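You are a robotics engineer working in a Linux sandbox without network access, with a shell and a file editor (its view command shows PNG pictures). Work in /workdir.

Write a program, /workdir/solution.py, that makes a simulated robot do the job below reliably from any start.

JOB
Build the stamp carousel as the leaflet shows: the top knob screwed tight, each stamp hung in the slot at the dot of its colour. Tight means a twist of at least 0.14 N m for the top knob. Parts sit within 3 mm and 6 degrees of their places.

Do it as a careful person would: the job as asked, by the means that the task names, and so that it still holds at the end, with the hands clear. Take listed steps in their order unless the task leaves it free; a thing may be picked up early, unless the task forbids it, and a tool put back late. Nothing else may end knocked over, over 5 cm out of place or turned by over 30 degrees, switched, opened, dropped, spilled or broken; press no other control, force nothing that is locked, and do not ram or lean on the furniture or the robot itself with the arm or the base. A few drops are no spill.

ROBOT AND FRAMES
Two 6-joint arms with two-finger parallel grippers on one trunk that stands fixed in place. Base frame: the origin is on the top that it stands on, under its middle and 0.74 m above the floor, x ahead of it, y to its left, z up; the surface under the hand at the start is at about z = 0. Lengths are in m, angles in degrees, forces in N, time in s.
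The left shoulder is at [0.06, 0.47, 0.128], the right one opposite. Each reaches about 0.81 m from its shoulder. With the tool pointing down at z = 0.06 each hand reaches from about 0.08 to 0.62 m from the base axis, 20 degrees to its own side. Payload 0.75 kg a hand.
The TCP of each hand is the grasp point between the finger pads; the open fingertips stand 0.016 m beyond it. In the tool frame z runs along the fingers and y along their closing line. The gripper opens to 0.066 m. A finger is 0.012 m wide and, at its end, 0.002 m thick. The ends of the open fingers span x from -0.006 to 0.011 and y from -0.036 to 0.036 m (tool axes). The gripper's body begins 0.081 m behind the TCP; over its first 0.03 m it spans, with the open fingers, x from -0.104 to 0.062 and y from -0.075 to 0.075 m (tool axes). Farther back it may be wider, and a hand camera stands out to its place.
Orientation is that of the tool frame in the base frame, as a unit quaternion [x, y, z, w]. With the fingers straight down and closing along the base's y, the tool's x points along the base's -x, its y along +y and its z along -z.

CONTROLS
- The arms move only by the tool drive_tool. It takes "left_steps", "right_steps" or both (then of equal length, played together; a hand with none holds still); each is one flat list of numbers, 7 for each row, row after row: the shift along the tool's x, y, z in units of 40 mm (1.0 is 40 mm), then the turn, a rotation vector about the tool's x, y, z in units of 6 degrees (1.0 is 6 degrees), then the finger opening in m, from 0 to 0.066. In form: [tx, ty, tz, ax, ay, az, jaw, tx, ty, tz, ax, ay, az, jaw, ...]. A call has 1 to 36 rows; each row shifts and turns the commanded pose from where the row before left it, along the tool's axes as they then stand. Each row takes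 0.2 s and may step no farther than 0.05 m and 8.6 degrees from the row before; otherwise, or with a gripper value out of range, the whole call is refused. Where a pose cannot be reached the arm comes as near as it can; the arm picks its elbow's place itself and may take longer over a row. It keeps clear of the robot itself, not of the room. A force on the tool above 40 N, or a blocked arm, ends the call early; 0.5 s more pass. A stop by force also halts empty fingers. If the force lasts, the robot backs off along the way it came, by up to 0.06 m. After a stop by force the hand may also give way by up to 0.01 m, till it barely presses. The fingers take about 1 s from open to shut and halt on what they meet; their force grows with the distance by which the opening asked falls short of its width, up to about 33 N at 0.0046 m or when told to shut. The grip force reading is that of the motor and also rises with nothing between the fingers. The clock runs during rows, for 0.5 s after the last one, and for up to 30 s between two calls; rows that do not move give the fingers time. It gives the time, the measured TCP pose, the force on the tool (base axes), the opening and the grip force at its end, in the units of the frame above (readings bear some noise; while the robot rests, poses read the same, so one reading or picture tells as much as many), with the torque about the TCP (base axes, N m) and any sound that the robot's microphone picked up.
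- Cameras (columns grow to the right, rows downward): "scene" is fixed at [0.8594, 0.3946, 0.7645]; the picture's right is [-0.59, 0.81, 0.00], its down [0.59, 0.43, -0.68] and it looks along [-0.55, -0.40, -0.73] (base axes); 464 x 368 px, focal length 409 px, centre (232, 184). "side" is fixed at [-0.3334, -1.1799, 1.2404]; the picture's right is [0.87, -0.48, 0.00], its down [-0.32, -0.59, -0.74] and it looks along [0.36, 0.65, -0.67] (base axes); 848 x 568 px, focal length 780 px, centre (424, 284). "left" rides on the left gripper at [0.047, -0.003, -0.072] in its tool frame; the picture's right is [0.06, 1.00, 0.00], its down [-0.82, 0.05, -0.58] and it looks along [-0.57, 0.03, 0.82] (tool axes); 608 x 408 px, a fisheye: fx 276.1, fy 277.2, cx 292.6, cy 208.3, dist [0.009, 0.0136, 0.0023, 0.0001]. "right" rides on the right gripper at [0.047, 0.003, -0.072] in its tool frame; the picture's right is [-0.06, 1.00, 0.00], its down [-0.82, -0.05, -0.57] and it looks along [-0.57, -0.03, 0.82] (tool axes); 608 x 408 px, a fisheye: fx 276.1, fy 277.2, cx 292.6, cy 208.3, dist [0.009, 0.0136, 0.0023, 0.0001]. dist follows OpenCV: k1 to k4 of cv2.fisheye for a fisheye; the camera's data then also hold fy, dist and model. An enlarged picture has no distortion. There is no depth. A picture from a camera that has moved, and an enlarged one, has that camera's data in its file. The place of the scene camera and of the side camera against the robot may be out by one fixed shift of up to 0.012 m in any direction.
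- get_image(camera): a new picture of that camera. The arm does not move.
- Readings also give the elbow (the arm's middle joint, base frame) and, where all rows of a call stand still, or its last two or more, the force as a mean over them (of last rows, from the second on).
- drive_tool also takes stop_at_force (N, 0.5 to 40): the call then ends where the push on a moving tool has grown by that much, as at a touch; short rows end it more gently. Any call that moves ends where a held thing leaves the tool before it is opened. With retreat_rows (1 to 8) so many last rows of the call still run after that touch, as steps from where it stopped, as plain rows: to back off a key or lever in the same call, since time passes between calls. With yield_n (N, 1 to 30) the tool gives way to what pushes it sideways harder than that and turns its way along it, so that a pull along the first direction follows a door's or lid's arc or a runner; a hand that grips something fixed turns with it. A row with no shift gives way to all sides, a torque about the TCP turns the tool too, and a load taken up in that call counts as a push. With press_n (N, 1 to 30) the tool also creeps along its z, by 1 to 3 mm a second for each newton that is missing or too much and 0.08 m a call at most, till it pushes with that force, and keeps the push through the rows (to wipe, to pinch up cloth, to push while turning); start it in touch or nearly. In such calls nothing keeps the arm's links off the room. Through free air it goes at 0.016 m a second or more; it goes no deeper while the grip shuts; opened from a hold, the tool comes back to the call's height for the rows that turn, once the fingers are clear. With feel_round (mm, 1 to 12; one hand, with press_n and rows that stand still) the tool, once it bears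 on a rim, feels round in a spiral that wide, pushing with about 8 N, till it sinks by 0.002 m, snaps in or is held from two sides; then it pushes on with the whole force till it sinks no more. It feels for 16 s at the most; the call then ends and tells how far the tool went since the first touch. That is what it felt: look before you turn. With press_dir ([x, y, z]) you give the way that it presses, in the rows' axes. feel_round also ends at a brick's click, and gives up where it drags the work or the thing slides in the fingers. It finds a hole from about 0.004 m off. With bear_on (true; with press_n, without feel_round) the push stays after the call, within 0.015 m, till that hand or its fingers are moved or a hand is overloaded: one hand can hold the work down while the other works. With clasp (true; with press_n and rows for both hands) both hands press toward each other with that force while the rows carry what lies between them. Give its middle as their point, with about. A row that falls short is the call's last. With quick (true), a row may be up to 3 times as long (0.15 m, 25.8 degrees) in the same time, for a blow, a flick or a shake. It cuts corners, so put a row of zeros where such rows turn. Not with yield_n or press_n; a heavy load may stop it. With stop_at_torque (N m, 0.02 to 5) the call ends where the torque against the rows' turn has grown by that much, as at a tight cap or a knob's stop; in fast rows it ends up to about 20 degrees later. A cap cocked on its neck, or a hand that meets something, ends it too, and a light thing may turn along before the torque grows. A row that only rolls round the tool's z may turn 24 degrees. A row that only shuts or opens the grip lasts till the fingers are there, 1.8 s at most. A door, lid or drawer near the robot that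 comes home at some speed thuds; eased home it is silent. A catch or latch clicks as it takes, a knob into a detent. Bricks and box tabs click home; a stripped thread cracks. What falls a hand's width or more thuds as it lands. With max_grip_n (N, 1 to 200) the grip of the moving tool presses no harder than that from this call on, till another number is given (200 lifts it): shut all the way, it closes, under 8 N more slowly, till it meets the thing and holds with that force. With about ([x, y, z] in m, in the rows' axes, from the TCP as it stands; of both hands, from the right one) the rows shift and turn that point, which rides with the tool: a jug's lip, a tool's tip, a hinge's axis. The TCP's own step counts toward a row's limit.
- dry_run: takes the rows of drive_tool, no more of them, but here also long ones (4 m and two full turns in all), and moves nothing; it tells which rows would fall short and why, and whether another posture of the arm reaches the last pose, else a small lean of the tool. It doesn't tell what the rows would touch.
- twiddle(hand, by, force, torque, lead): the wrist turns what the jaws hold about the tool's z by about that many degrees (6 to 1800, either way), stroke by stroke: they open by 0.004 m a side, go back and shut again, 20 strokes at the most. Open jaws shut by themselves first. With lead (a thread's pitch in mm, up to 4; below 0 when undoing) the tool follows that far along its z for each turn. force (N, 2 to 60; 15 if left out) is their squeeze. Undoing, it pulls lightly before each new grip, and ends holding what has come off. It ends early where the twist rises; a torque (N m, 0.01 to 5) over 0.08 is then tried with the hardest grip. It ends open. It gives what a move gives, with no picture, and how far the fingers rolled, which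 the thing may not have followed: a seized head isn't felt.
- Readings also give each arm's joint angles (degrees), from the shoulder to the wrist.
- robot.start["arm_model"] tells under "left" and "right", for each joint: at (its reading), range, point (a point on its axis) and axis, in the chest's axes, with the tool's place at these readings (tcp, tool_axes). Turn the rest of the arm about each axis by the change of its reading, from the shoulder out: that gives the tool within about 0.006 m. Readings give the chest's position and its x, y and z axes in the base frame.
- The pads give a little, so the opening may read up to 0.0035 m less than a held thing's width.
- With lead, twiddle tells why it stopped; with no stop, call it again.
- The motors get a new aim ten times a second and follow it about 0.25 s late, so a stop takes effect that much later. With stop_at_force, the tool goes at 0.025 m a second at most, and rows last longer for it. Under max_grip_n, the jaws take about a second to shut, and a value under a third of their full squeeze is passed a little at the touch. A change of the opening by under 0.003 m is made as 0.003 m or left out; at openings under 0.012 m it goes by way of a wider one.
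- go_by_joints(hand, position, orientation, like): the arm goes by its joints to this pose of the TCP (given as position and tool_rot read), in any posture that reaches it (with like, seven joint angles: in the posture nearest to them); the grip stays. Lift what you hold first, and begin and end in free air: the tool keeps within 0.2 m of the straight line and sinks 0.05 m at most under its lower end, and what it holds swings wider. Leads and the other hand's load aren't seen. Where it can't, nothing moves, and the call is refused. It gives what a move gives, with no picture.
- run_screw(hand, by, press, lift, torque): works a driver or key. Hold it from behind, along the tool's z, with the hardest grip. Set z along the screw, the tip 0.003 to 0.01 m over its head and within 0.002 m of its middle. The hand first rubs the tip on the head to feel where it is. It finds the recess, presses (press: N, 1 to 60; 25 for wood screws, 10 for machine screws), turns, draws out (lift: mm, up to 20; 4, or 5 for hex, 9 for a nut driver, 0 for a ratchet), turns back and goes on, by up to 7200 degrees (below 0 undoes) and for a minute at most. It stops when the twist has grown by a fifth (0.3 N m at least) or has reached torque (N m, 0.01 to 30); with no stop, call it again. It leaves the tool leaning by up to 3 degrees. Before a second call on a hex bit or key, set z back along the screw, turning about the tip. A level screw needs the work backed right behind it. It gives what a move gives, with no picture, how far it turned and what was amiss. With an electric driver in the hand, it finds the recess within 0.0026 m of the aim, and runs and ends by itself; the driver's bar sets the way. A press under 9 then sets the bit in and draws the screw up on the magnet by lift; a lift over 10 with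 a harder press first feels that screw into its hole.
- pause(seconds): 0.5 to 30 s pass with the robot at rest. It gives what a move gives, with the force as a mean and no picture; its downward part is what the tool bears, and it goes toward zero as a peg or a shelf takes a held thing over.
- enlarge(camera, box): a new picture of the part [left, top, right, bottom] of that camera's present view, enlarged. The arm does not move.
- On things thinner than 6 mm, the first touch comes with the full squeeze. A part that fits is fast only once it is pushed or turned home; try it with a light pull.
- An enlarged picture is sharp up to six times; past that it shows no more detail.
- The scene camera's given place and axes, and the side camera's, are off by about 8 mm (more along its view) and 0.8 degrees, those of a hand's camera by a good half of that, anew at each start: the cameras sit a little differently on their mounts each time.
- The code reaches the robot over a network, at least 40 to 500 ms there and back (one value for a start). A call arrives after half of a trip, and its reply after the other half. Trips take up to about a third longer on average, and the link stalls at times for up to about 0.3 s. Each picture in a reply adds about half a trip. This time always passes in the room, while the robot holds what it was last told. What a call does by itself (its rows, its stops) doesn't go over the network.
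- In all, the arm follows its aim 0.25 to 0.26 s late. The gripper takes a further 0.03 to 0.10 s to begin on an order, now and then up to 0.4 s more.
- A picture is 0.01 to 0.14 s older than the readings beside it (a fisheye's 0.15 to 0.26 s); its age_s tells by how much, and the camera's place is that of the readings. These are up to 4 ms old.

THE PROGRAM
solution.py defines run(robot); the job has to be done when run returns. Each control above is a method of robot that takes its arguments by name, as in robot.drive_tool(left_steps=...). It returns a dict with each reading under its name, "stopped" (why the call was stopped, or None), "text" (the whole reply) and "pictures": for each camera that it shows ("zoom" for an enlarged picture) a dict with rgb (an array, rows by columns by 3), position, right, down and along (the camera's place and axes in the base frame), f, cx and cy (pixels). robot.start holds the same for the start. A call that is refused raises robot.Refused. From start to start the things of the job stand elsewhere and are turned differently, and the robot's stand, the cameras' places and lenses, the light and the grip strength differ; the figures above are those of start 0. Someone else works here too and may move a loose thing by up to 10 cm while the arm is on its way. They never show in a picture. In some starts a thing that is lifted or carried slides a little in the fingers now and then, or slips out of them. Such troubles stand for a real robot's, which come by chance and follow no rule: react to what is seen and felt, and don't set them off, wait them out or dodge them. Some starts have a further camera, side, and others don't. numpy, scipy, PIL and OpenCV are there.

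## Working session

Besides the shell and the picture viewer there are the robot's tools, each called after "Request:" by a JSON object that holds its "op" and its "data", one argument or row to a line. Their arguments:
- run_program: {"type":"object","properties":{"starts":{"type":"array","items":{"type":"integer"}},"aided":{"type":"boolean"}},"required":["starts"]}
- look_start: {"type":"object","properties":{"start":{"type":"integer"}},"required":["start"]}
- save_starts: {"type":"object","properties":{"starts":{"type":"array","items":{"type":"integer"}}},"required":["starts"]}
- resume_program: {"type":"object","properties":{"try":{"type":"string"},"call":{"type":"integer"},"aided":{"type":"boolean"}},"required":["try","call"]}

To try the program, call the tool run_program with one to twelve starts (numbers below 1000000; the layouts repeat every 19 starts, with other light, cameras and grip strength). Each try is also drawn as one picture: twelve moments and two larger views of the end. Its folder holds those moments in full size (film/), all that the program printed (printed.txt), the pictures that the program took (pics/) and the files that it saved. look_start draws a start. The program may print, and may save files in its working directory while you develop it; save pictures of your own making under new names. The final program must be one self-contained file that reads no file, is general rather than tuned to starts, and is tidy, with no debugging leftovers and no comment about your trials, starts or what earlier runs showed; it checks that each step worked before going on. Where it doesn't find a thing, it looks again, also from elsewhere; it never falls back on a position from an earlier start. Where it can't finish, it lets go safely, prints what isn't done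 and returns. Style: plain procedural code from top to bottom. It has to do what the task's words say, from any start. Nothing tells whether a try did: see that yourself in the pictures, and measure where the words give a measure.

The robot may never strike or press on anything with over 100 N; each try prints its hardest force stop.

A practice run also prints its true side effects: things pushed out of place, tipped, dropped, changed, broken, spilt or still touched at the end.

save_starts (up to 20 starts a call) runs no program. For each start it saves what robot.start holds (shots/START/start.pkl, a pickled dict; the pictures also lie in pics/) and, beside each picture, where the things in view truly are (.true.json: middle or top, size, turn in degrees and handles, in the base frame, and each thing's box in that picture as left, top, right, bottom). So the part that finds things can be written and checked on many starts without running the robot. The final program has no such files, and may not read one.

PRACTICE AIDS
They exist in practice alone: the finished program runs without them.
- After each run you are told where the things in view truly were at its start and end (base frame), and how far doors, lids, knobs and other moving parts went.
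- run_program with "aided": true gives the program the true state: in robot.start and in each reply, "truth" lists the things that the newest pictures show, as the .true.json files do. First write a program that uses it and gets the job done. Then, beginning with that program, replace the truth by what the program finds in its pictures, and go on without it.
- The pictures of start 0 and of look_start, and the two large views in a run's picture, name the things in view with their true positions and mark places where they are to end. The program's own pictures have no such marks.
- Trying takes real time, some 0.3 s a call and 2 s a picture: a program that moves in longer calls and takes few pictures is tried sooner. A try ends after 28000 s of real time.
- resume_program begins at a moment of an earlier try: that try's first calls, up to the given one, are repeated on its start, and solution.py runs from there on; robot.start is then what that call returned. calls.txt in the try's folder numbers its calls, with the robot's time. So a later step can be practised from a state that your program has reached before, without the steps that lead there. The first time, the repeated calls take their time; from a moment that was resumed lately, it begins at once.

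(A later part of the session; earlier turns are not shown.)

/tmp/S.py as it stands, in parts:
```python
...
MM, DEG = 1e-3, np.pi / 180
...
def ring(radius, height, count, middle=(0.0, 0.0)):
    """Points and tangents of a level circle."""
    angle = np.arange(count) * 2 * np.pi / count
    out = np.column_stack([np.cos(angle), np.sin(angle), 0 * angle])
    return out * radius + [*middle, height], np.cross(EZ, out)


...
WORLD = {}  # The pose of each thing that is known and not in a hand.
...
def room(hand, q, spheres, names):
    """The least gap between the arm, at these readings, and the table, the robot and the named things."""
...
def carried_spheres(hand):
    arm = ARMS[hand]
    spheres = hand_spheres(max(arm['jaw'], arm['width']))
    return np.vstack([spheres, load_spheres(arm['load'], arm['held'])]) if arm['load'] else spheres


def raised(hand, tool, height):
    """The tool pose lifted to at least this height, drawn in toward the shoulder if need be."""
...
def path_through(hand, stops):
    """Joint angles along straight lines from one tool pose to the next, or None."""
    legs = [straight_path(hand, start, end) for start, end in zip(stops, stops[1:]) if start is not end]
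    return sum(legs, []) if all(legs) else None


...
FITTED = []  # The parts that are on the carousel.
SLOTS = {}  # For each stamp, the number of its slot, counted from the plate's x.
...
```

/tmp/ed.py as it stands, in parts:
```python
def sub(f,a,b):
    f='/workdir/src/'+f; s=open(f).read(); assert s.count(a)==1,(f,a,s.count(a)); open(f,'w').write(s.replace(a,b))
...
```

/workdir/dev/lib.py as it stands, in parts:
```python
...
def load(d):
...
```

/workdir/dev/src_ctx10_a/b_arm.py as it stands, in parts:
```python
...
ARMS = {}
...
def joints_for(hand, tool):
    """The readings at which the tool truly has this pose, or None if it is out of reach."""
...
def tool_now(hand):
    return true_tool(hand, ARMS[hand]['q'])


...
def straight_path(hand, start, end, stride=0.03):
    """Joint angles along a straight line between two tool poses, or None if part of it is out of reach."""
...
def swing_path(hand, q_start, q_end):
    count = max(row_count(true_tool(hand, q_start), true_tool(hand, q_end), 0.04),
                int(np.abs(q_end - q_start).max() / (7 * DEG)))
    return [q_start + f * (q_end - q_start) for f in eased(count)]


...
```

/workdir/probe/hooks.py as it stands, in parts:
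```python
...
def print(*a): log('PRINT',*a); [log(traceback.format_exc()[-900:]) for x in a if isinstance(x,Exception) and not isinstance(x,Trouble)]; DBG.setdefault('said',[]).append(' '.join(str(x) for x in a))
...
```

```bash
cd /workdir && ls && wc -l src/*.py && cat t93.py && cat t88.py
```

```text
dev
e.py
kin.py
mem.py
mk.py
mont.py
pics
probe
runs
shots
solution.py
src
start0
t0.py
t0.txt
t1.py
t10.py
t11.py
t12.py
t2.py
t20.py
t21.py
t22.py
t23.py
t24.py
t25.py
t26.py
t27.py
t28.py
t3.py
t30.py
t31.py
t32.py
t33.py
t34.py
t35.py
t36.py
t37.py
t38.py
t4.py
t40.py
t41.py
t42.py
t43.py
t44.py
t45.py
t46.py
t5.py
t50.py
t51.py
t52.py
t53.py
t54.py
t55.py
t56.py
t57.py
t58.py
t59.py
t6.py
t60.py
t61.py
t62.py
t63.py
t64.py
t65.py
t66.py
t67.py
t68.py
t69.py
t7.py
t70.py
t71.py
t72.py
t73.py
t74.py
t75.py
t76.py
t77.py
t8.py
t80.py
t81.py
t82.py
t83.py
t84.py
t85.py
t86.py
t87.py
t88.py
t89.py
t9.py
t90.py
t91.py
t92.py
t93.py
worlds.pkl
    60 src/a_base.py
   174 src/b_arm.py
   173 src/c_shapes.py
   246 src/d_vision.py
   272 src/e_find.py
   114 src/f_calib.py
   198 src/g_room.py
   102 src/h_survey.py
   134 src/i_carousel.py
   246 src/j_plan.py
   192 src/k_handle.py
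   316 src/l_steps.py
   115 src/m_run.py
  2342 total
from dev.lib import *
for f in sorted(glob.glob('runs/04[14]*/fail*.pkl')):
    a,w,ft,s,hand,goal=pickle.load(open(f,'rb')); ARMS.update(a); WORLD.clear(); WORLD.update(w); FITTED[:]=ft; SLOTS.update(s)
    t=time.time(); p=route(hand,goal); print(f,p and len(p),p and round(min(room(hand,q,carried_spheres(hand),WORLD) for q in p)/MM),round(time.time()-t,1))
for part in GRIPS:
    print(part,{round(l/DEG):round(16-apply(hold(part,l),EZ*GRIPS[part][0])[2]/MM,1) for l in np.r_[SLIGHT_LEANS,STEEP_LEANS] if l>=0})
st=state('044_start191',176); print({(g[0][0],round(g[2]/DEG)):(round(c[0],2),round(c[1][2,1],2)) for fr in (WORLD['column'],) for g,c in ways_to_hold('column',fr).items()}); r=next_carry('column'); print(r)
from dev.lib import *
import S
a,w,f,s,hand,goal=pickle.load(open('/tmp/fail.pkl','rb'))
ARMS.update(a); WORLD.update(w); FITTED.extend(f); SLOTS.update(s)
start=tool_now(hand); sp=carried_spheres(hand)
print(ARMS[hand]['load'],start[:3,3],start[:3,2],goal[:3,3],goal[:3,2])
for n in WORLD: print(n,(WORLD[n][:3,3]*1000).round(), round(room(hand,ARMS[hand]['q'],sp,[n])*1000,1), round(room(hand,joints_for(hand,goal),sp,[n])*1000,1))
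for h in np.arange(.1,.37,.04):
    r=raised(hand,start,h); r2=raised(hand,goal,h)
    p=straight_path(hand,start,r) if r is not start else None
    p2=straight_path(hand,r2,goal) if r2 is not goal else None
    print(h.round(2),r[:3,3].round(3),None if p is None else [round(room(hand,q,sp,WORLD)*1000) for q in p],r2[:3,3].round(3),None if p2 is None else [round(room(hand,q,sp,WORLD)*1000) for q in p2])
```

```bash
cd /workdir && grep -n "def route" -B60 -A75 src/*.py | cut -d- -f2- | cut -c1-140 | sed 's/^[a-z_.]*py[-:]//' 
```

```text
55-    sections = np.array([(16, -1, 9, 0, 2), (-15, -13, 15, 3, 16), (-35, -18, 17, 6, 25), (-45, -21, 28, 8, 29),
56-                         (-58, -23, 30, 9, 34), (-80, -25, 20, 9, 40)])
57-    spheres = []
58-    for z in (16, 10, 3, -5, -15, -25, -35, -45, -58, -70):
59-        x_low, x_high, y_in, y_out = (np.interp(-z, -sections[:, 0], column) for column in sections.T[1:])
60-        spheres += [(x, side * (y + width / 2 / MM), z, 0) for x in np.linspace(x_low, x_high, 3)
61-                    for y in (y_in, y_out) for side in (1, -1)]
62-    spheres += box_spheres((-21, 21), (-76, 76), (-100, -73)) + box_spheres((-116, 12), (-23, 22), (-135, -95))
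63-    spheres += [(47, 0, -78, 16), (-15, 0, -112, 34), (0, 0, -150, 48), (0, 0, -200, 45)]
64-    return np.array(spheres) * MM
65-
66-
67-def load_spheres(name, held):
68-    points = np.vstack([ring(r, height, max(8, int(r / 0.002)))[0] for radius, bottom, top in HULLS[kind(name)]
69-                        for r in np.arange(radius, 0.003, -0.013)
70-                        for height in np.linspace(bottom, top, 2 + int((top - bottom) / 0.015))])
71-    return np.column_stack([apply(held, points), np.zeros(len(points))])
72-
73-
74-def robot_distances(points):
75-    """Distances from the trunk and the arms' stands."""
76-    away = np.linalg.norm(points[:, :2], axis=1)
77-    gaps = [outside(away - radius, points[:, 2] - top) for radius, top in ((0.06, 0.06), (0.048, 0.125), (0.034, 1))]
78-    for hand in SIDE:
79-        away = np.linalg.norm(points[:, :2] - shoulder(hand)[:2], axis=1)
80-        gaps += [outside(away - 0.105, points[:, 2] - 0.025), outside(away - 0.075, points[:, 2] - 0.18)]
81-    return np.min(gaps, axis=0)
82-
83-
84-def room(hand, q, spheres, names):
85-    """The least gap between the arm, at these readings, and the table, the robot and the named things."""
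86-    tool = true_tool(hand, q)
87-    forearm = apply(links(hand, q)[1], np.outer([0.1, 0.17, 0.24], EX))
88-    points, radii = np.vstack([apply(tool, spheres[:, :3]), forearm]), np.r_[spheres[:, 3], np.full(3, 0.045)]
89-    near = [name for name in names if name == 'leaflet' or np.linalg.norm(WORLD[name][:2, 3] - tool[:2, 3]) < 0.3]
90-    return (np.min([distances(points, near), robot_distances(points), points[:, 2]], axis=0) - radii).min()
91-
92-
93-def carried_spheres(hand):
94-    arm = ARMS[hand]
95-    spheres = hand_spheres(max(arm['jaw'], arm['width']))
96-    return np.vstack([spheres, load_spheres(arm['load'], arm['held'])]) if arm['load'] else spheres
97-
98-
99-def raised(hand, tool, height):
100-    """The tool pose lifted to at least this height, drawn in toward the shoulder if need be."""
101-    inward = unit((shoulder(hand) - tool[:3, 3]) * [1, 1, 0])
102-    for drawn in (0, 0.03, 0.06, 0.1, 0.15, -0.05, -0.1) if height > tool[2, 3] else ():
103-        result = pose(EZ * (height - tool[2, 3]) + drawn * inward) @ tool
104-        if joints_for(hand, result) is not None:
105-            return result
106-    return tool
107-
108-
109-def path_through(hand, stops):
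110-    """Joint angles along straight lines from one tool pose to the next, or None."""
111-    legs = [straight_path(hand, start, end) for start, end in zip(stops, stops[1:]) if start is not end]
112-    return sum(legs, []) if all(legs) else None
113-
114-
src/g_room.py:115:def route(hand, goal):
116-    """Joint angles along a way up, over and down to the goal that keeps clear of everything, or None."""
117-    start, spheres = tool_now(hand), carried_spheres(hand)
118-    if joints_for(hand, goal) is None:
119-        return None
120-    gaps = [room(hand, q, spheres, WORLD) for q in (ARMS[hand]['q'], joints_for(hand, goal))]
121-    if gaps[1] < 0:
122-        return None
123-
124-    def clear(path, margin):
125-        """Near its ends, a way may be as tight as they are."""
126-        for q in [a + f * (b - a) for a, b in zip(path, path[1:]) for f in (0.5, 1)]:
127-            aways = [np.linalg.norm((true_tool(hand, q) - tool)[:3, 3]) for tool in (start, goal)]
128-            wanted = [min(gap + 0.7 * away, max(gap, 0) + 4 * abs(margin) * away) - 2 * MM
129-                      for gap, away in zip(gaps, aways)]
130-            if room(hand, q, spheres, WORLD) < min(margin, *wanted):
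131-                return False
132-        return True
133-
134-    least = max(start[2, 3], goal[2, 3]) - 5 * MM
135-    if np.linalg.norm(goal[:2, 3] - start[:2, 3]) > 0.06:
136-        least = max(least, LOOSE_THINGS_TOP + max(tool[2, 3] - apply(tool, spheres[:, :3])[:, 2].min()
137-                                                  for tool in (start, goal)))
138-    high, low = ([([raised(hand, start, height)], [raised(hand, goal, height)]) for height in heights]
139-                 for heights in (np.arange(least, 0.37, 0.04), np.arange(least - 0.04, 0, -0.04)))
140-    detours = [pair for ([first], [second]), aside in product(high + low, map(pose, ring(0.07, 0, 6)[0]))
141-               for pair in (([aside @ first], [second]), ([aside @ start, aside @ first], [second]),
142-                            ([first], [aside @ second]), ([first], [aside @ second, aside @ goal]))]
143-    roomy, tight = (0.007, 0.02, 0.007), (min(gaps[0], 0.005) - 2 * MM, 0.01, min(gaps[1], 0.005) - 2 * MM)
144-    for ways, margins in ((high, roomy), (high + low + detours, tight)):
145-        for outward, inward in ways:
146-            up, down = path_through(hand, [start, *outward]), path_through(hand, [*inward, goal])
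147-            if up is not None and down is not None and joints_for(hand, inward[0]) is not None:
148-                over = swing_path(hand, up[-1] if up else ARMS[hand]['q'], joints_for(hand, inward[0]))
149-                if all(map(clear, (up, over, down), margins)):
150-                    return up + over + down
151-    return None
152-
153-
154-def run_path(robot, hand, path, learn):
155-    if path is None:
156-        raise Trouble('there is no free way for the %s hand' % hand)
157-    stopped = follow(robot, hand, path, learn)['stopped']
158-    if stopped:
159-        aim_is_lost(hand)
160-        raise Trouble(stopped)
161-
162-
163-def travel(robot, hand, goal):
164-    run_path(robot, hand, route(hand, goal), True)
165-
166-
167-def slide(robot, hand, goal, stride=0.012, learn=True):
168-    """Moves slowly along a straight line and returns by how much the tool falls short."""
169-    run_path(robot, hand, straight_path(hand, tool_now(hand), goal, stride), learn)
170-    return difference(tool_now(hand), goal)
171-
172-
173-def feel_along(robot, hand, goal):
174-    """Moves slowly along a straight line until the tool is there or meets resistance."""
175-    path = straight_path(hand, tool_now(hand), goal, 0.006)
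176-    if path and follow(robot, hand, path, False, stop_at_force=14)['stopped']:
177-        aim_is_lost(hand)
178-
179-
180-def settle(robot, hand, goal, tolerance):
181-    """Slides to the goal, and again until the tool is over it within the tolerance."""
182-    for _ in range(4):
183-        short = slide(robot, hand, goal)
184-        if np.linalg.norm(short[:2]) < tolerance and abs(short[2]) < 1.5 * MM:
185-            break
186-
187-
188-def set_jaw(robot, hand, opening):
189-    ARMS[hand]['jaw'] = opening
190-    send(robot, hand, [ARMS[hand]['aim']] * 3)
```

```bash
cd /workdir && cp runs/044_start216/fail461.pkl /tmp/fail.pkl && python t88.py
```

```text
purple [ 0.17 -0.1   0.05] [ 0.63 -0.04 -0.78] [ 0.13 -0.13  0.08] [ 0.81  0.13 -0.57]
leaflet [ 485. -162.   -1.] 23.7 21.0
parts board [235. 223.   0.] 23.7 21.0
stamp board [ 251. -324.   -0.] 23.7 21.0
foot [265. -44.   0.] 16.9 21.0
blue [ 149. -348.   16.] 23.7 21.0
green [ 217. -196.    8.] 23.7 21.0
red [ 297. -255.    8.] 23.7 21.0
yellow [ 318. -384.    8.] 23.7 21.0
orange [ 216. -312.    8.] 23.7 21.0
column [265. -44.  20.] 23.7 21.0
bearing [265. -44.  80.] 23.7 21.0
plate [265. -44.  90.] 23.7 21.0
collar [265. -44. 114.] 23.7 21.0
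dish [265. -44. 134.] 23.7 21.0
knob [265. -44. 155.] 23.7 21.0
brown [304. -92.  52.] 23.7 21.0
white [ 259. -106.   52.] 16.7 21.0
0.1 [ 0.17 -0.1   0.1 ] [16, 8, -2, -3] [ 0.13 -0.13  0.1 ] [22, 21]
0.14 [ 0.17 -0.1   0.14] [16, 11, -2, -2, 15, 18] [ 0.13 -0.13  0.14] [35, 30, 22, 21]
0.18 [ 0.17 -0.1   0.18] [16, 15, -2, -2, 18, 27, 27, 27] [ 0.13 -0.13  0.18] [35, 35, 35, 28, 21, 21]
0.22 [ 0.17 -0.1   0.22] [16, 15, -1, -1, 14, 27, 27, 27, 27, 27] [ 0.13 -0.13  0.22] [35, 35, 35, 35, 35, 26, 21, 21]
0.26 [ 0.17 -0.1   0.26] [16, 15, 3, -3, 7, 24, 27, 27, 27, 27, 27, 27] [ 0.13 -0.13  0.26] [35, 35, 35, 35, 35, 35, 34, 24, 21, 21]
0.3 [ 0.17 -0.1   0.3 ] [16, 15, 7, -3, 0, 20, 27, 27, 27, 27, 27, 27, 27, 27] [ 0.13 -0.13  0.3 ] [35, 35, 35, 35, 35, 35, 35, 35, 31, 23, 21, 21]
0.34 [ 0.17 -0.1   0.34] [17, 15, 10, -3, -3, 18, 27, 27, 27, 27, 27, 27, 27, 27, 27, 27] [ 0.13 -0.13  0.34] [35, 35, 35, 35, 35, 35, 35, 35, 35, 35, 29, 23, 21, 21]
```

```bash
cd /workdir && cat > t94.py <<'E'
from dev.lib import *
a,w,f,s,hand,goal=pickle.load(open('/tmp/fail.pkl','rb'))
ARMS.update(a); WORLD.update(w); FITTED.extend(f); SLOTS.update(s)
start=tool_now(hand); sp=carried_spheres(hand)
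print(hand, ARMS[hand]['q']/DEG, joints_for(hand,start)/DEG if joints_for(hand,start) is not None else None, joints_for(hand,goal)/DEG)
def rr(p): return None if p is None else [round(room(hand,q,sp,WORLD)*1000) for q in p]
print('direct swing', rr(swing_path(hand,ARMS[hand]['q'],joints_for(hand,goal))))
print('direct straight', rr(straight_path(hand,start,goal)))
for aside in map(pose, ring(0.07,0,6)[0]):
    for h in (0.078,0.118,0.158):
        first=raised(hand,start,h); second=raised(hand,goal,h)
        up=path_through(hand,[start,aside@start,aside@first]); 
        print(aside[:2,3],h,rr(up), up and rr(swing_path(hand,up[-1],joints_for(hand,second))))
E
python t94.py; sed -n 60,174p src/b_arm.py
```

```text
right [ 91.24  16.41 114.06 -40.92  61.55 117.06] [ 91.24  16.41 114.06 -40.92  61.55 117.06] [105.07  10.54 124.58 -56.27  68.91 -53.07]
direct swing [17, 17, 17, 17, 18, 18, 18, 18, 18, 18, 18, 19, 20, 22, 24, 10, -6, -17, -24, -23, -24, -18, -8, 3, 5, 15, 18, 20, 21, 21, 21, 21, 21, 21]
direct straight None
[0.07 0.  ] 0.078 [10, -3, -3, -3, -5, -7, -6, -6] [-6, -7, -7, -5, -5, -3, -4, -4, -5, -5, -5, -4, 2, 6, 8, 10, 13, 6, -7, -18, -18, -18, -10, 2, 5, 13, 21, 22, 22, 21, 21, 21, 21, 21]
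[0.07 0.  ] 0.118 [10, -3, -3, -3, -5, -6, -8, -3, -10, -9] [-10, -10, -10, -9, -7, -7, -9, -8, -6, -6, -6, -3, -3, -3, -3, -3, -3, -3, -3, -4, -8, -6, -6, 1, 13, 25, 36, 38, 36, 35, 35, 34, 33, 33]
[0.07 0.  ] 0.158 [10, -3, -3, -3, -5, -5, -7, -3, -8, 0, 15, 20] [20, 20, 20, 19, 17, 15, 12, 8, 4, 0, 0, 2, 7, 10, 13, 18, 16, 11, -2, -4, -8, -6, 4, 15, 22, 28, 37, 38, 36, 35, 35, 35, 35, 35]
[0.04 0.06] 0.078 [14, 7, 3, -7, -10, -10, -10, -10] [-9, -9, -7, -7, -5, -4, -3, -3, -3, -4, -5, -4, -3, -1, 1, 5, 8, -6, -24, -30, -29, -27, -24, -11, 2, 6, 19, 21, 19, 19, 19, 20, 21, 21]
[0.04 0.06] 0.118 [14, 7, 3, -7, -10, -10, -10, -9, -11, -7] [-7, -7, -7, -7, -7, -5, -2, -2, -3, -4, -5, -5, -4, -2, -3, -3, -3, -7, -24, -30, -29, -24, -11, -11, 3, 17, 31, 32, 32, 33, 33, 34, 33, 33]
[0.04 0.06] 0.158 [14, 7, 3, -7, -10, -10, -10, -8, -10, -7, -8, -7] [-7, -8, -8, -8, -8, -7, -7, -6, -5, -6, -5, -5, -3, -2, 1, 5, 8, -7, -24, -30, -30, -24, -11, 3, 17, 22, 32, 32, 32, 33, 33, 34, 35, 35]
[-0.03  0.06] 0.078 [16, 3, -19, -36, -42, -42, -42, -42] [-42, -42, -41, -39, -38, -36, -33, -30, -26, -23, -24, -22, -22, -18, -8, -12, -22, -33, -36, -37, -35, -35, -24, -10, 3, 8, 20, 20, 18, 18, 19, 20, 21, 21]
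[-0.03  0.06] 0.118 [16, 3, -19, -36, -42, -42, -42, -42, -42, -42] [-42, -42, -41, -39, -38, -36, -33, -30, -27, -23, -18, -14, -9, -4, -2, -12, -22, -33, -36, -36, -34, -23, -11, -10, 5, 19, 31, 31, 31, 32, 33, 33, 33, 33]
[-0.03  0.06] 0.158 [16, 3, -19, -36, -42, -42, -42, -42, -42, -42, -42, -42] [-42, -42, -41, -39, -38, -36, -33, -30, -27, -23, -18, -14, -9, -4, -2, -12, -22, -33, -36, -37, -34, -23, -11, 4, 19, 24, 31, 31, 31, 32, 33, 34, 35, 35]
[-0.07  0.  ] 0.078 [18, 19, 6, -9, -14, -14, -4, -4] [-4, -5, -6, -7, -8, -8, -8, -9, -7, -4, -7, -2, 6, -1, -13, -25, -31, -27, -27, -24, -24, -20, -9, 4, 8, 16, 22, 22, 21, 20, 20, 20, 21, 21]
[-0.07  0.  ] 0.118 [18, 19, 6, -9, -14, -14, -4, 0, 0, 0] [0, 0, -1, -1, -1, -1, 1, 3, 4, 4, 7, 12, 9, -1, -13, -25, -31, -28, -27, -22, -15, -7, -9, 3, 16, 28, 35, 34, 33, 34, 34, 34, 33, 33]
[-0.07  0.  ] 0.158 [18, 19, 6, -9, -14, -14, -4, 0, 0, 0, 0, 0] [0, 0, -1, -1, -1, -1, 1, 3, 4, 4, 7, 12, 9, -1, -13, -25, -31, -28, -27, -22, -15, -6, 5, 17, 25, 31, 35, 34, 33, 34, 34, 34, 35, 35]
[-0.04 -0.06] 0.078 [19, 24, 24, 16, 15, 17, 16, 16] [16, 16, 17, 18, 19, 22, 25, 30, 35, 37, 35, 34, 33, 33, 22, 11, 4, -2, -5, -5, -8, -2, 6, 14, 16, 22, 22, 22, 23, 22, 21, 21, 21, 21]
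[-0.04 -0.06] 0.118 [19, 24, 24, 16, 15, 17, 16, 18, 28, 34] [34, 34, 35, 36, 37, 39, 41, 38, 36, 34, 33, 33, 33, 31, 22, 11, 4, 4, 2, 1, 6, 4, 6, 15, 25, 35, 42, 39, 37, 36, 35, 34, 33, 33]
[-0.04 -0.06] 0.158 [19, 24, 24, 16, 15, 17, 16, 17, 31, 49, 63, 69] [69, 68, 67, 66, 64, 62, 60, 58, 55, 53, 50, 48, 46, 35, 22, 11, 4, 3, 1, 1, 6, 12, 20, 29, 32, 38, 42, 39, 37, 36, 35, 35, 35, 35]
[ 0.04 -0.06] 0.078 [12, 7, 17, 7, 1, 1, 2, 3] [4, 4, 5, 5, 7, 8, 10, 11, 11, 10, 9, 11, 12, 15, 17, 21, 26, 10, -1, -2, -5, -2, 6, 13, 14, 21, 22, 22, 23, 23, 22, 21, 21, 21]
[ 0.04 -0.06] 0.118 [12, 7, 17, 7, 1, 1, 2, 9, 22, 29] [29, 29, 29, 27, 24, 21, 17, 13, 9, 6, 3, 0, 0, 1, 2, 2, 2, 4, 9, 10, 7, 6, 7, 14, 24, 33, 43, 41, 39, 37, 36, 34, 33, 33]
[ 0.04 -0.06] 0.158 [12, 7, 17, 7, 1, 1, 2, 7, 26, 38, 44, 47] [46, 46, 44, 43, 40, 37, 34, 30, 27, 25, 23, 24, 24, 26, 25, 22, 21, 17, 13, 10, 7, 11, 19, 28, 30, 36, 44, 41, 39, 37, 36, 35, 35, 35]
        return None
    return q - errors[:6]


def tool_now(hand):
    return true_tool(hand, ARMS[hand]['q'])


def read_tool(reply, hand):
    return pose(reply[hand + '_position'], Rotation.from_quat(reply[hand + '_tool_rot']).as_matrix())


def take_readings(reply, hand):
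    """Notes the opening and the joint angles, which are read both directly and by way of the tool's pose."""
    coarse = np.delete(reply[hand + '_joint angles'], 2) * DEG
    fine = ideal_joints(hand, read_tool(reply, hand))
    agree = fine is not None and np.abs(fine - coarse).max() < 0.4 * DEG
    ARMS[hand].update(q=0.35 * fine + 0.65 * coarse if agree else coarse, width=reply[hand + '_gripper_width'])


def send(robot, hand, aims, **options):
    """Drives the commanded pose through the aims, a row each."""
    arm, rows = ARMS[hand], []
    for aim in aims:
        step = difference(np.eye(4), inverse(arm['aim']) @ aim)
        parts = int(max(np.linalg.norm(step[:3]) / 0.045, np.linalg.norm(step[3:]) / (8 * DEG))) + 1
        for k in range(1, parts + 1):
            row = difference(np.eye(4), inverse(nudge(np.eye(4), step * (k - 1) / parts))
                             @ nudge(np.eye(4), step * k / parts))
            rows.append([*(row[:3] / 0.04), *(row[3:] / (6 * DEG)), arm['jaw']])
        arm['aim'] = aim
    for first in range(0, len(rows), 36):
        reply = robot.drive_tool(**{hand + '_steps': np.ravel(rows[first:first + 36]).tolist()}, **options)
        take_readings(reply, hand)
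        if reply['stopped']:
            break
    return reply


def sag(hand, q):
    """How far the joints give way to gravity."""
    reach = np.linalg.norm((apply(links(hand, q)[2], -0.15 * EZ) - shoulder(hand))[:2])
    return ARMS[hand]['bias'] + np.array([0, 2.05 * reach, 0.45, 0, 0, 0]) * DEG


def follow(robot, hand, path, learn=True, **options):
    """Runs through joint angles, leading each joint by its sag and its friction."""
    arm, aims = ARMS[hand], []
    before = arm['q']
    for q in path:
        turning = np.abs(q - before) > 0.03 * DEG
        arm['order'] = np.where(turning, q - sag(hand, q) + np.sign(q - before) * FRICTION_LAG, arm['order'])
        before = np.where(turning, q, before)
        aims.append(links(hand, arm['order'])[2])
    reply = send(robot, hand, aims + aims[-1:], **options)
    if learn and not reply['stopped']:
        arm['bias'] = arm['bias'] + 0.4 * (arm['q'] - path[-1])
    return reply


def eased(count):
    """Fractions of a way that start and end gently."""
    return (1 - np.cos(np.pi * np.arange(1, count + 1) / count)) / 2


def row_count(start, end, stride):
    step = difference(start, end)
    return 2 + int(1.5 * max(np.linalg.norm(step[:3]) / stride, np.linalg.norm(step[3:]) / (8 * DEG)))


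def straight_path(hand, start, end, stride=0.03):
    """Joint angles along a straight line between two tool poses, or None if part of it is out of reach."""
    step = difference(start, end)
    path = [joints_for(hand, nudge(start, step * f)) for f in eased(row_count(start, end, stride))]
    if any(q is None for q in path) or np.abs(np.diff(path, axis=0)).max() > 60 * DEG:
        return None
    return path


def swing_path(hand, q_start, q_end):
    count = max(row_count(true_tool(hand, q_start), true_tool(hand, q_end), 0.04),
                int(np.abs(q_end - q_start).max() / (7 * DEG)))
    return [q_start + f * (q_end - q_start) for f in eased(count)]


def aim_is_lost(hand):
    """A call that stops early leaves the commanded pose at the measured one."""
    arm = ARMS[hand]
    arm.update(order=arm['q'], aim=links(hand, arm['q'])[2])


def synchronise(robot, hand):
    """Makes the commanded pose a known one, right where the arm is."""
    arm = ARMS[hand]
    arm['order'] = arm['q'] - sag(hand, arm['q'])
    arm['aim'] = links(hand, arm['order'])[2]
    take_readings(robot.go_by_joints(
        hand=hand, position=arm['aim'][:3, 3].tolist(),
        orientation=Rotation.from_matrix(arm['aim'][:3, :3]).as_quat().tolist(),
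        like=np.insert(arm['order'] / DEG, 2, 0.0).tolist()), hand)


def set_up_arm(robot, hand):
    tool, picture = read_tool(robot.start, hand), robot.start['pictures'][hand]
    mount = inverse(tool) @ given_camera(picture)
    ARMS[hand] = dict(errors=np.zeros(12), bias=np.zeros(6), aim=tool, jaw=OPEN, load=None, way_out=None, busy=False,
                      lens=lens_of(picture), given_mount=mount, mount=mount)
    take_readings(robot.start, hand)


def given_camera(picture):
    axes = np.column_stack([picture['right'], picture['down'], picture['along']])
    return pose(picture['position'], Rotation.from_matrix(axes).as_matrix())
```

```bash
cd /workdir && cat > e.py <<'E'
from dev.ed import *
sub('src/g_room.py', "ring(0.07, 0, 6)[0]", "ring(0.07, 0, 8)[0]")
E
cat dev/ed.py; python e.py; python t93.py | head -8
```

```text
def sub(f,a,b):
    f='/workdir/src/'+f; s=open(f).read(); assert s.count(a)==1,(f,a,s.count(a)); open(f,'w').write(s.replace(a,b))
def cut(f,a,b,new):
    f='/workdir/src/'+f; s=open(f).read(); i=s.index(a); j=s.index(b,i+1) if b else len(s); open(f,'w').write(s[:i]+new+s[j:])
runs/041_start229/fail399.pkl 19 9 0.1
runs/041_start229/fail431.pkl 32 9 0.1
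runs/044_start216/fail461.pkl None None 2.4
runs/044_start216/fail511.pkl None None 2.4
runs/044_start216/fail561.pkl None None 2.3
runs/044_start216/fail607.pkl None None 2.4
runs/044_start216/fail737.pkl None None 2.0
foot {0: np.float64(8.0), 15: np.float64(8.0), 28: np.float64(8.0), 42: np.float64(8.0), 55: np.float64(8.0), 70: np.float64(8.0), 90: np.float64(8.0), 107: np.float64(8.0), 125: np.float64(8.0), 138: np.float64(8.0)}Traceback (most recent call last):
  File "/workdir/e.py", line 2, in <module>
    sub('src/g_room.py', "ring(0.07, 0, 6)[0]", "ring(0.07, 0, 8)[0]")
    ~~~^^^^^^^^^^^^^^^^^^^^^^^^^^^^^^^^^^^^^^^^^^^^^^^^^^^^^^^^^^^^^^^
  File "/workdir/dev/ed.py", line 2, in sub
    f='/workdir/src/'+f; s=open(f).read(); assert s.count(a)==1,(f,a,s.count(a)); open(f,'w').write(s.replace(a,b))
                           ~~~~^^^
FileNotFoundError: [Errno 2] No such file or directory: '/workdir/src/src/g_room.py'
```

```bash
cd /workdir && cat > e.py <<'E'
from dev.ed import *
sub('g_room.py', "ring(0.07, 0, 6)[0]", "ring(0.07, 0, 8)[0]")
E
python e.py; python t93.py | head -7
```

```text
runs/041_start229/fail399.pkl 19 9 0.1
runs/041_start229/fail431.pkl 32 9 0.1
runs/044_start216/fail461.pkl None None 2.9
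runs/044_start216/fail511.pkl None None 3.0
runs/044_start216/fail561.pkl None None 2.9
runs/044_start216/fail607.pkl None None 3.0
runs/044_start216/fail737.pkl None None 2.7
```

```bash
cd /workdir && cat > e.py <<'E'
from dev.ed import *
cut('g_room.py', "    detours = [pair for", "    roomy, tight", """    detours = [pair for ([first], [second]), aside in product(high + low, map(pose, ring(0.07, 0, 8)[0]))
               for pair in product(([first], [aside @ first], [aside @ start, aside @ first]),
                                   ([second], [aside @ second], [aside @ second, aside @ goal]))]
""")
E
python e.py; python t93.py | head -7
```

```text
runs/041_start229/fail399.pkl 19 9 0.1
runs/041_start229/fail431.pkl 32 9 0.1
runs/044_start216/fail461.pkl 45 12 1.1
runs/044_start216/fail511.pkl 45 14 1.1
runs/044_start216/fail561.pkl 45 11 1.1
runs/044_start216/fail607.pkl 46 13 1.1
runs/044_start216/fail737.pkl None None 5.7
```

```bash
cd /workdir && grep -n "route(" src/*.py; awk 'length>120' src/*.py; (time python kin.py h0 1,2 > /tmp/k0.txt 2>&1) 2>&1 | grep real & sleep 3; cd /workdir; (time python kin.py h1 1,2 > /tmp/k1.txt 2>&1) 2>&1 | grep real; wait; cat /tmp/k0.txt /tmp/k1.txt | cut -c1-200
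```

```text
src/g_room.py:115:def route(hand, goal):
src/g_room.py:164:    run_path(robot, hand, route(hand, goal), True)
src/h_survey.py:19:        if route(hand, parking_pose(hand)) is None:
src/h_survey.py:41:        path = route(hand, lookout(hand, *(spot + shift)))
src/m_run.py:25:            if tool is not None and route(hand, pose(LIFT) @ tool):
src/m_run.py:51:        path = route(hand, pointing_down(apply(WORLD['foot'], EZ * height) - back * outward,
real	6m4.799s
real	6m37.687s
0 1 t=738 calls=317 cpu=27 [23.55 -4.04] purple:r-70>U50,-37 blue:r125>L48,-53 blue:r55>U48,-50 !The carousel is built.
0 2 t=717 calls=312 cpu=27 [23.59 -3.88] purple:r-70>U50,-37 blue:r125>L48,-53 blue:r55>U48,-50 !The carousel is built.
2 1 t=645 calls=282 cpu=15 [22.93 -4.01] !The carousel is built.
2 2 t=634 calls=275 cpu=15 [23.02 -4.02] !The carousel is built.
4 1 t=614 calls=271 cpu=15 [22.4  -3.84] !The carousel is built.
4 2 t=624 calls=273 cpu=15 [22.31 -3.89] !The carousel is built.
6 1 t=790 calls=350 cpu=36 [23.35 -3.85] collar:l-55>U44,26 knob:r-138>L44,-48 knob:r42>U44,-50 purple:r-107N>L44,-34 purple:r55>U44,-37 !The carousel is built.
6 2 t=765 calls=337 cpu=37 [23.48 -3.91] collar:l-55>U44,26 knob:r-138>L44,-48 knob:r42>U44,-50 purple:r-107N>L44,-34 purple:r55>U44,-37 !The carousel is built.
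8 1 t=651 calls=286 cpu=17 [23.56 -3.89] yellow:r-70>U45,-37 !The carousel is built.
8 2 t=686 calls=299 cpu=17 [23.39 -3.88] yellow:r-70>U45,-37 !The carousel is built.
10 1 t=671 calls=293 cpu=24 [19.93  0.01] knob:r-138>L42,-45 knob:r42>U42,-47 !The carousel is built.
10 2 t=695 calls=303 cpu=24 [19.99  0.01] knob:r-138>L42,-45 knob:r42>U42,-47 !The carousel is built.
12 1 t=576 calls=260 cpu=13 [26.74 -4.31] !The carousel is built.
12 2 t=579 calls=266 cpu=13 [26.69 -4.23] !The carousel is built.
14 1 t=611 calls=269 cpu=13 [23.47 -4.4 ] !The carousel is built.
14 2 t=659 calls=284 cpu=14 [23.46 -4.46] !The carousel is built.
16 1 t=644 calls=285 cpu=18 [22.09 -2.55] yellow:r-70>U47,-34 !The carousel is built.
16 2 t=655 calls=290 cpu=18 [21.94 -2.6 ] yellow:r-70>U47,-34 !The carousel is built.
18 1 t=616 calls=270 cpu=14 [22.38 -3.8 ] !The carousel is built.
18 2 t=636 calls=276 cpu=15 [22.68 -3.84] !The carousel is built.
1 1 t=681 calls=308 cpu=28 [22.27 -1.97] collar:l-55>U50,29 yellow:r-107N>L41,-34 yellow:r55>U41,-37 !The carousel is built.
1 2 t=717 calls=317 cpu=28 [22.79 -2.03] collar:l-55>U50,29 yellow:r-107N>L41,-34 yellow:r55>U41,-37 !The carousel is built.
3 1 t=689 calls=300 cpu=24 [23.59 -4.04] purple:r-125>L50,-34 purple:r55>U50,-37 !The carousel is built.
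3 2 t=691 calls=301 cpu=24 [23.54 -3.94] purple:r-125>L50,-34 purple:r55>U50,-37 !The carousel is built.
5 1 t=596 calls=269 cpu=14 [23.01 -4.09] !The carousel is built.
5 2 t=621 calls=276 cpu=15 [22.89 -3.54] !The carousel is built.
7 1 t=681 calls=298 cpu=24 [26.13 -4.37] blue:r-90N>L42,-43 blue:r55>U42,-47 !The carousel is built.
7 2 t=661 calls=293 cpu=24 [26.12 -4.16] blue:r-90N>L42,-43 blue:r55>U42,-47 !The carousel is built.
9 1 t=631 calls=278 cpu=15 [23.5 -3.9] !The carousel is built.
9 2 t=624 calls=271 cpu=14 [23.52 -3.9 ] !The carousel is built.
11 1 t=708 calls=307 cpu=23 [23.06 -3.99] yellow:r-125>L51,-34 yellow:r55>U51,-37 !The carousel is built.
11 2 t=683 calls=301 cpu=23 [23.15 -4.02] yellow:r-125>L51,-34 yellow:r55>U51,-37 !The carousel is built.
13 1 t=628 calls=280 cpu=19 [26.53 -3.95] collar:l-55>U48,28 purple:r-55>U42,-50 !The carousel is built.
13 2 t=660 calls=291 cpu=19 [26.41 -4.08] collar:l-55>U48,28 purple:r-55>U41,-37 !The carousel is built.
15 1 t=615 calls=273 cpu=14 [22.52 -3.95] !The carousel is built.
15 2 t=615 calls=274 cpu=14 [22.44 -3.93] !The carousel is built.
17 1 t=661 calls=289 cpu=17 [23.36 -4.04] yellow:r-55>U41,-37 !The carousel is built.
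17 2 t=644 calls=289 cpu=17 [23.46 -4.03] yellow:r-55>U41,-37 !The carousel is built.
```

```bash
cd /workdir && cat src/*.py > solution.py && cp solution.py dev/solution_045.py && python - <<'E'
import ast,re,collections
s=open('solution.py').read(); t=ast.parse(s)
names=[]
for n in t.body:
    if isinstance(n,(ast.FunctionDef,ast.ClassDef)): names.append(n.name)
    elif isinstance(n,ast.Assign):
        for tg in n.targets:
            for x in ast.walk(tg):
                if isinstance(x,ast.Name): names.append(x.id)
    elif isinstance(n,(ast.Import,ast.ImportFrom)):
        names+= [a.asname or a.name for a in n.names]
print([n for n in names if len(re.findall(r'\b%s\b'%n,s))<2],[n for n,c in collections.Counter(names).items() if c>1])
print(re.findall(r'truth|open\(|pickle|imwrite|\.save',s))
E
```

```text
['run'] ['SECTIONS']
[]
```

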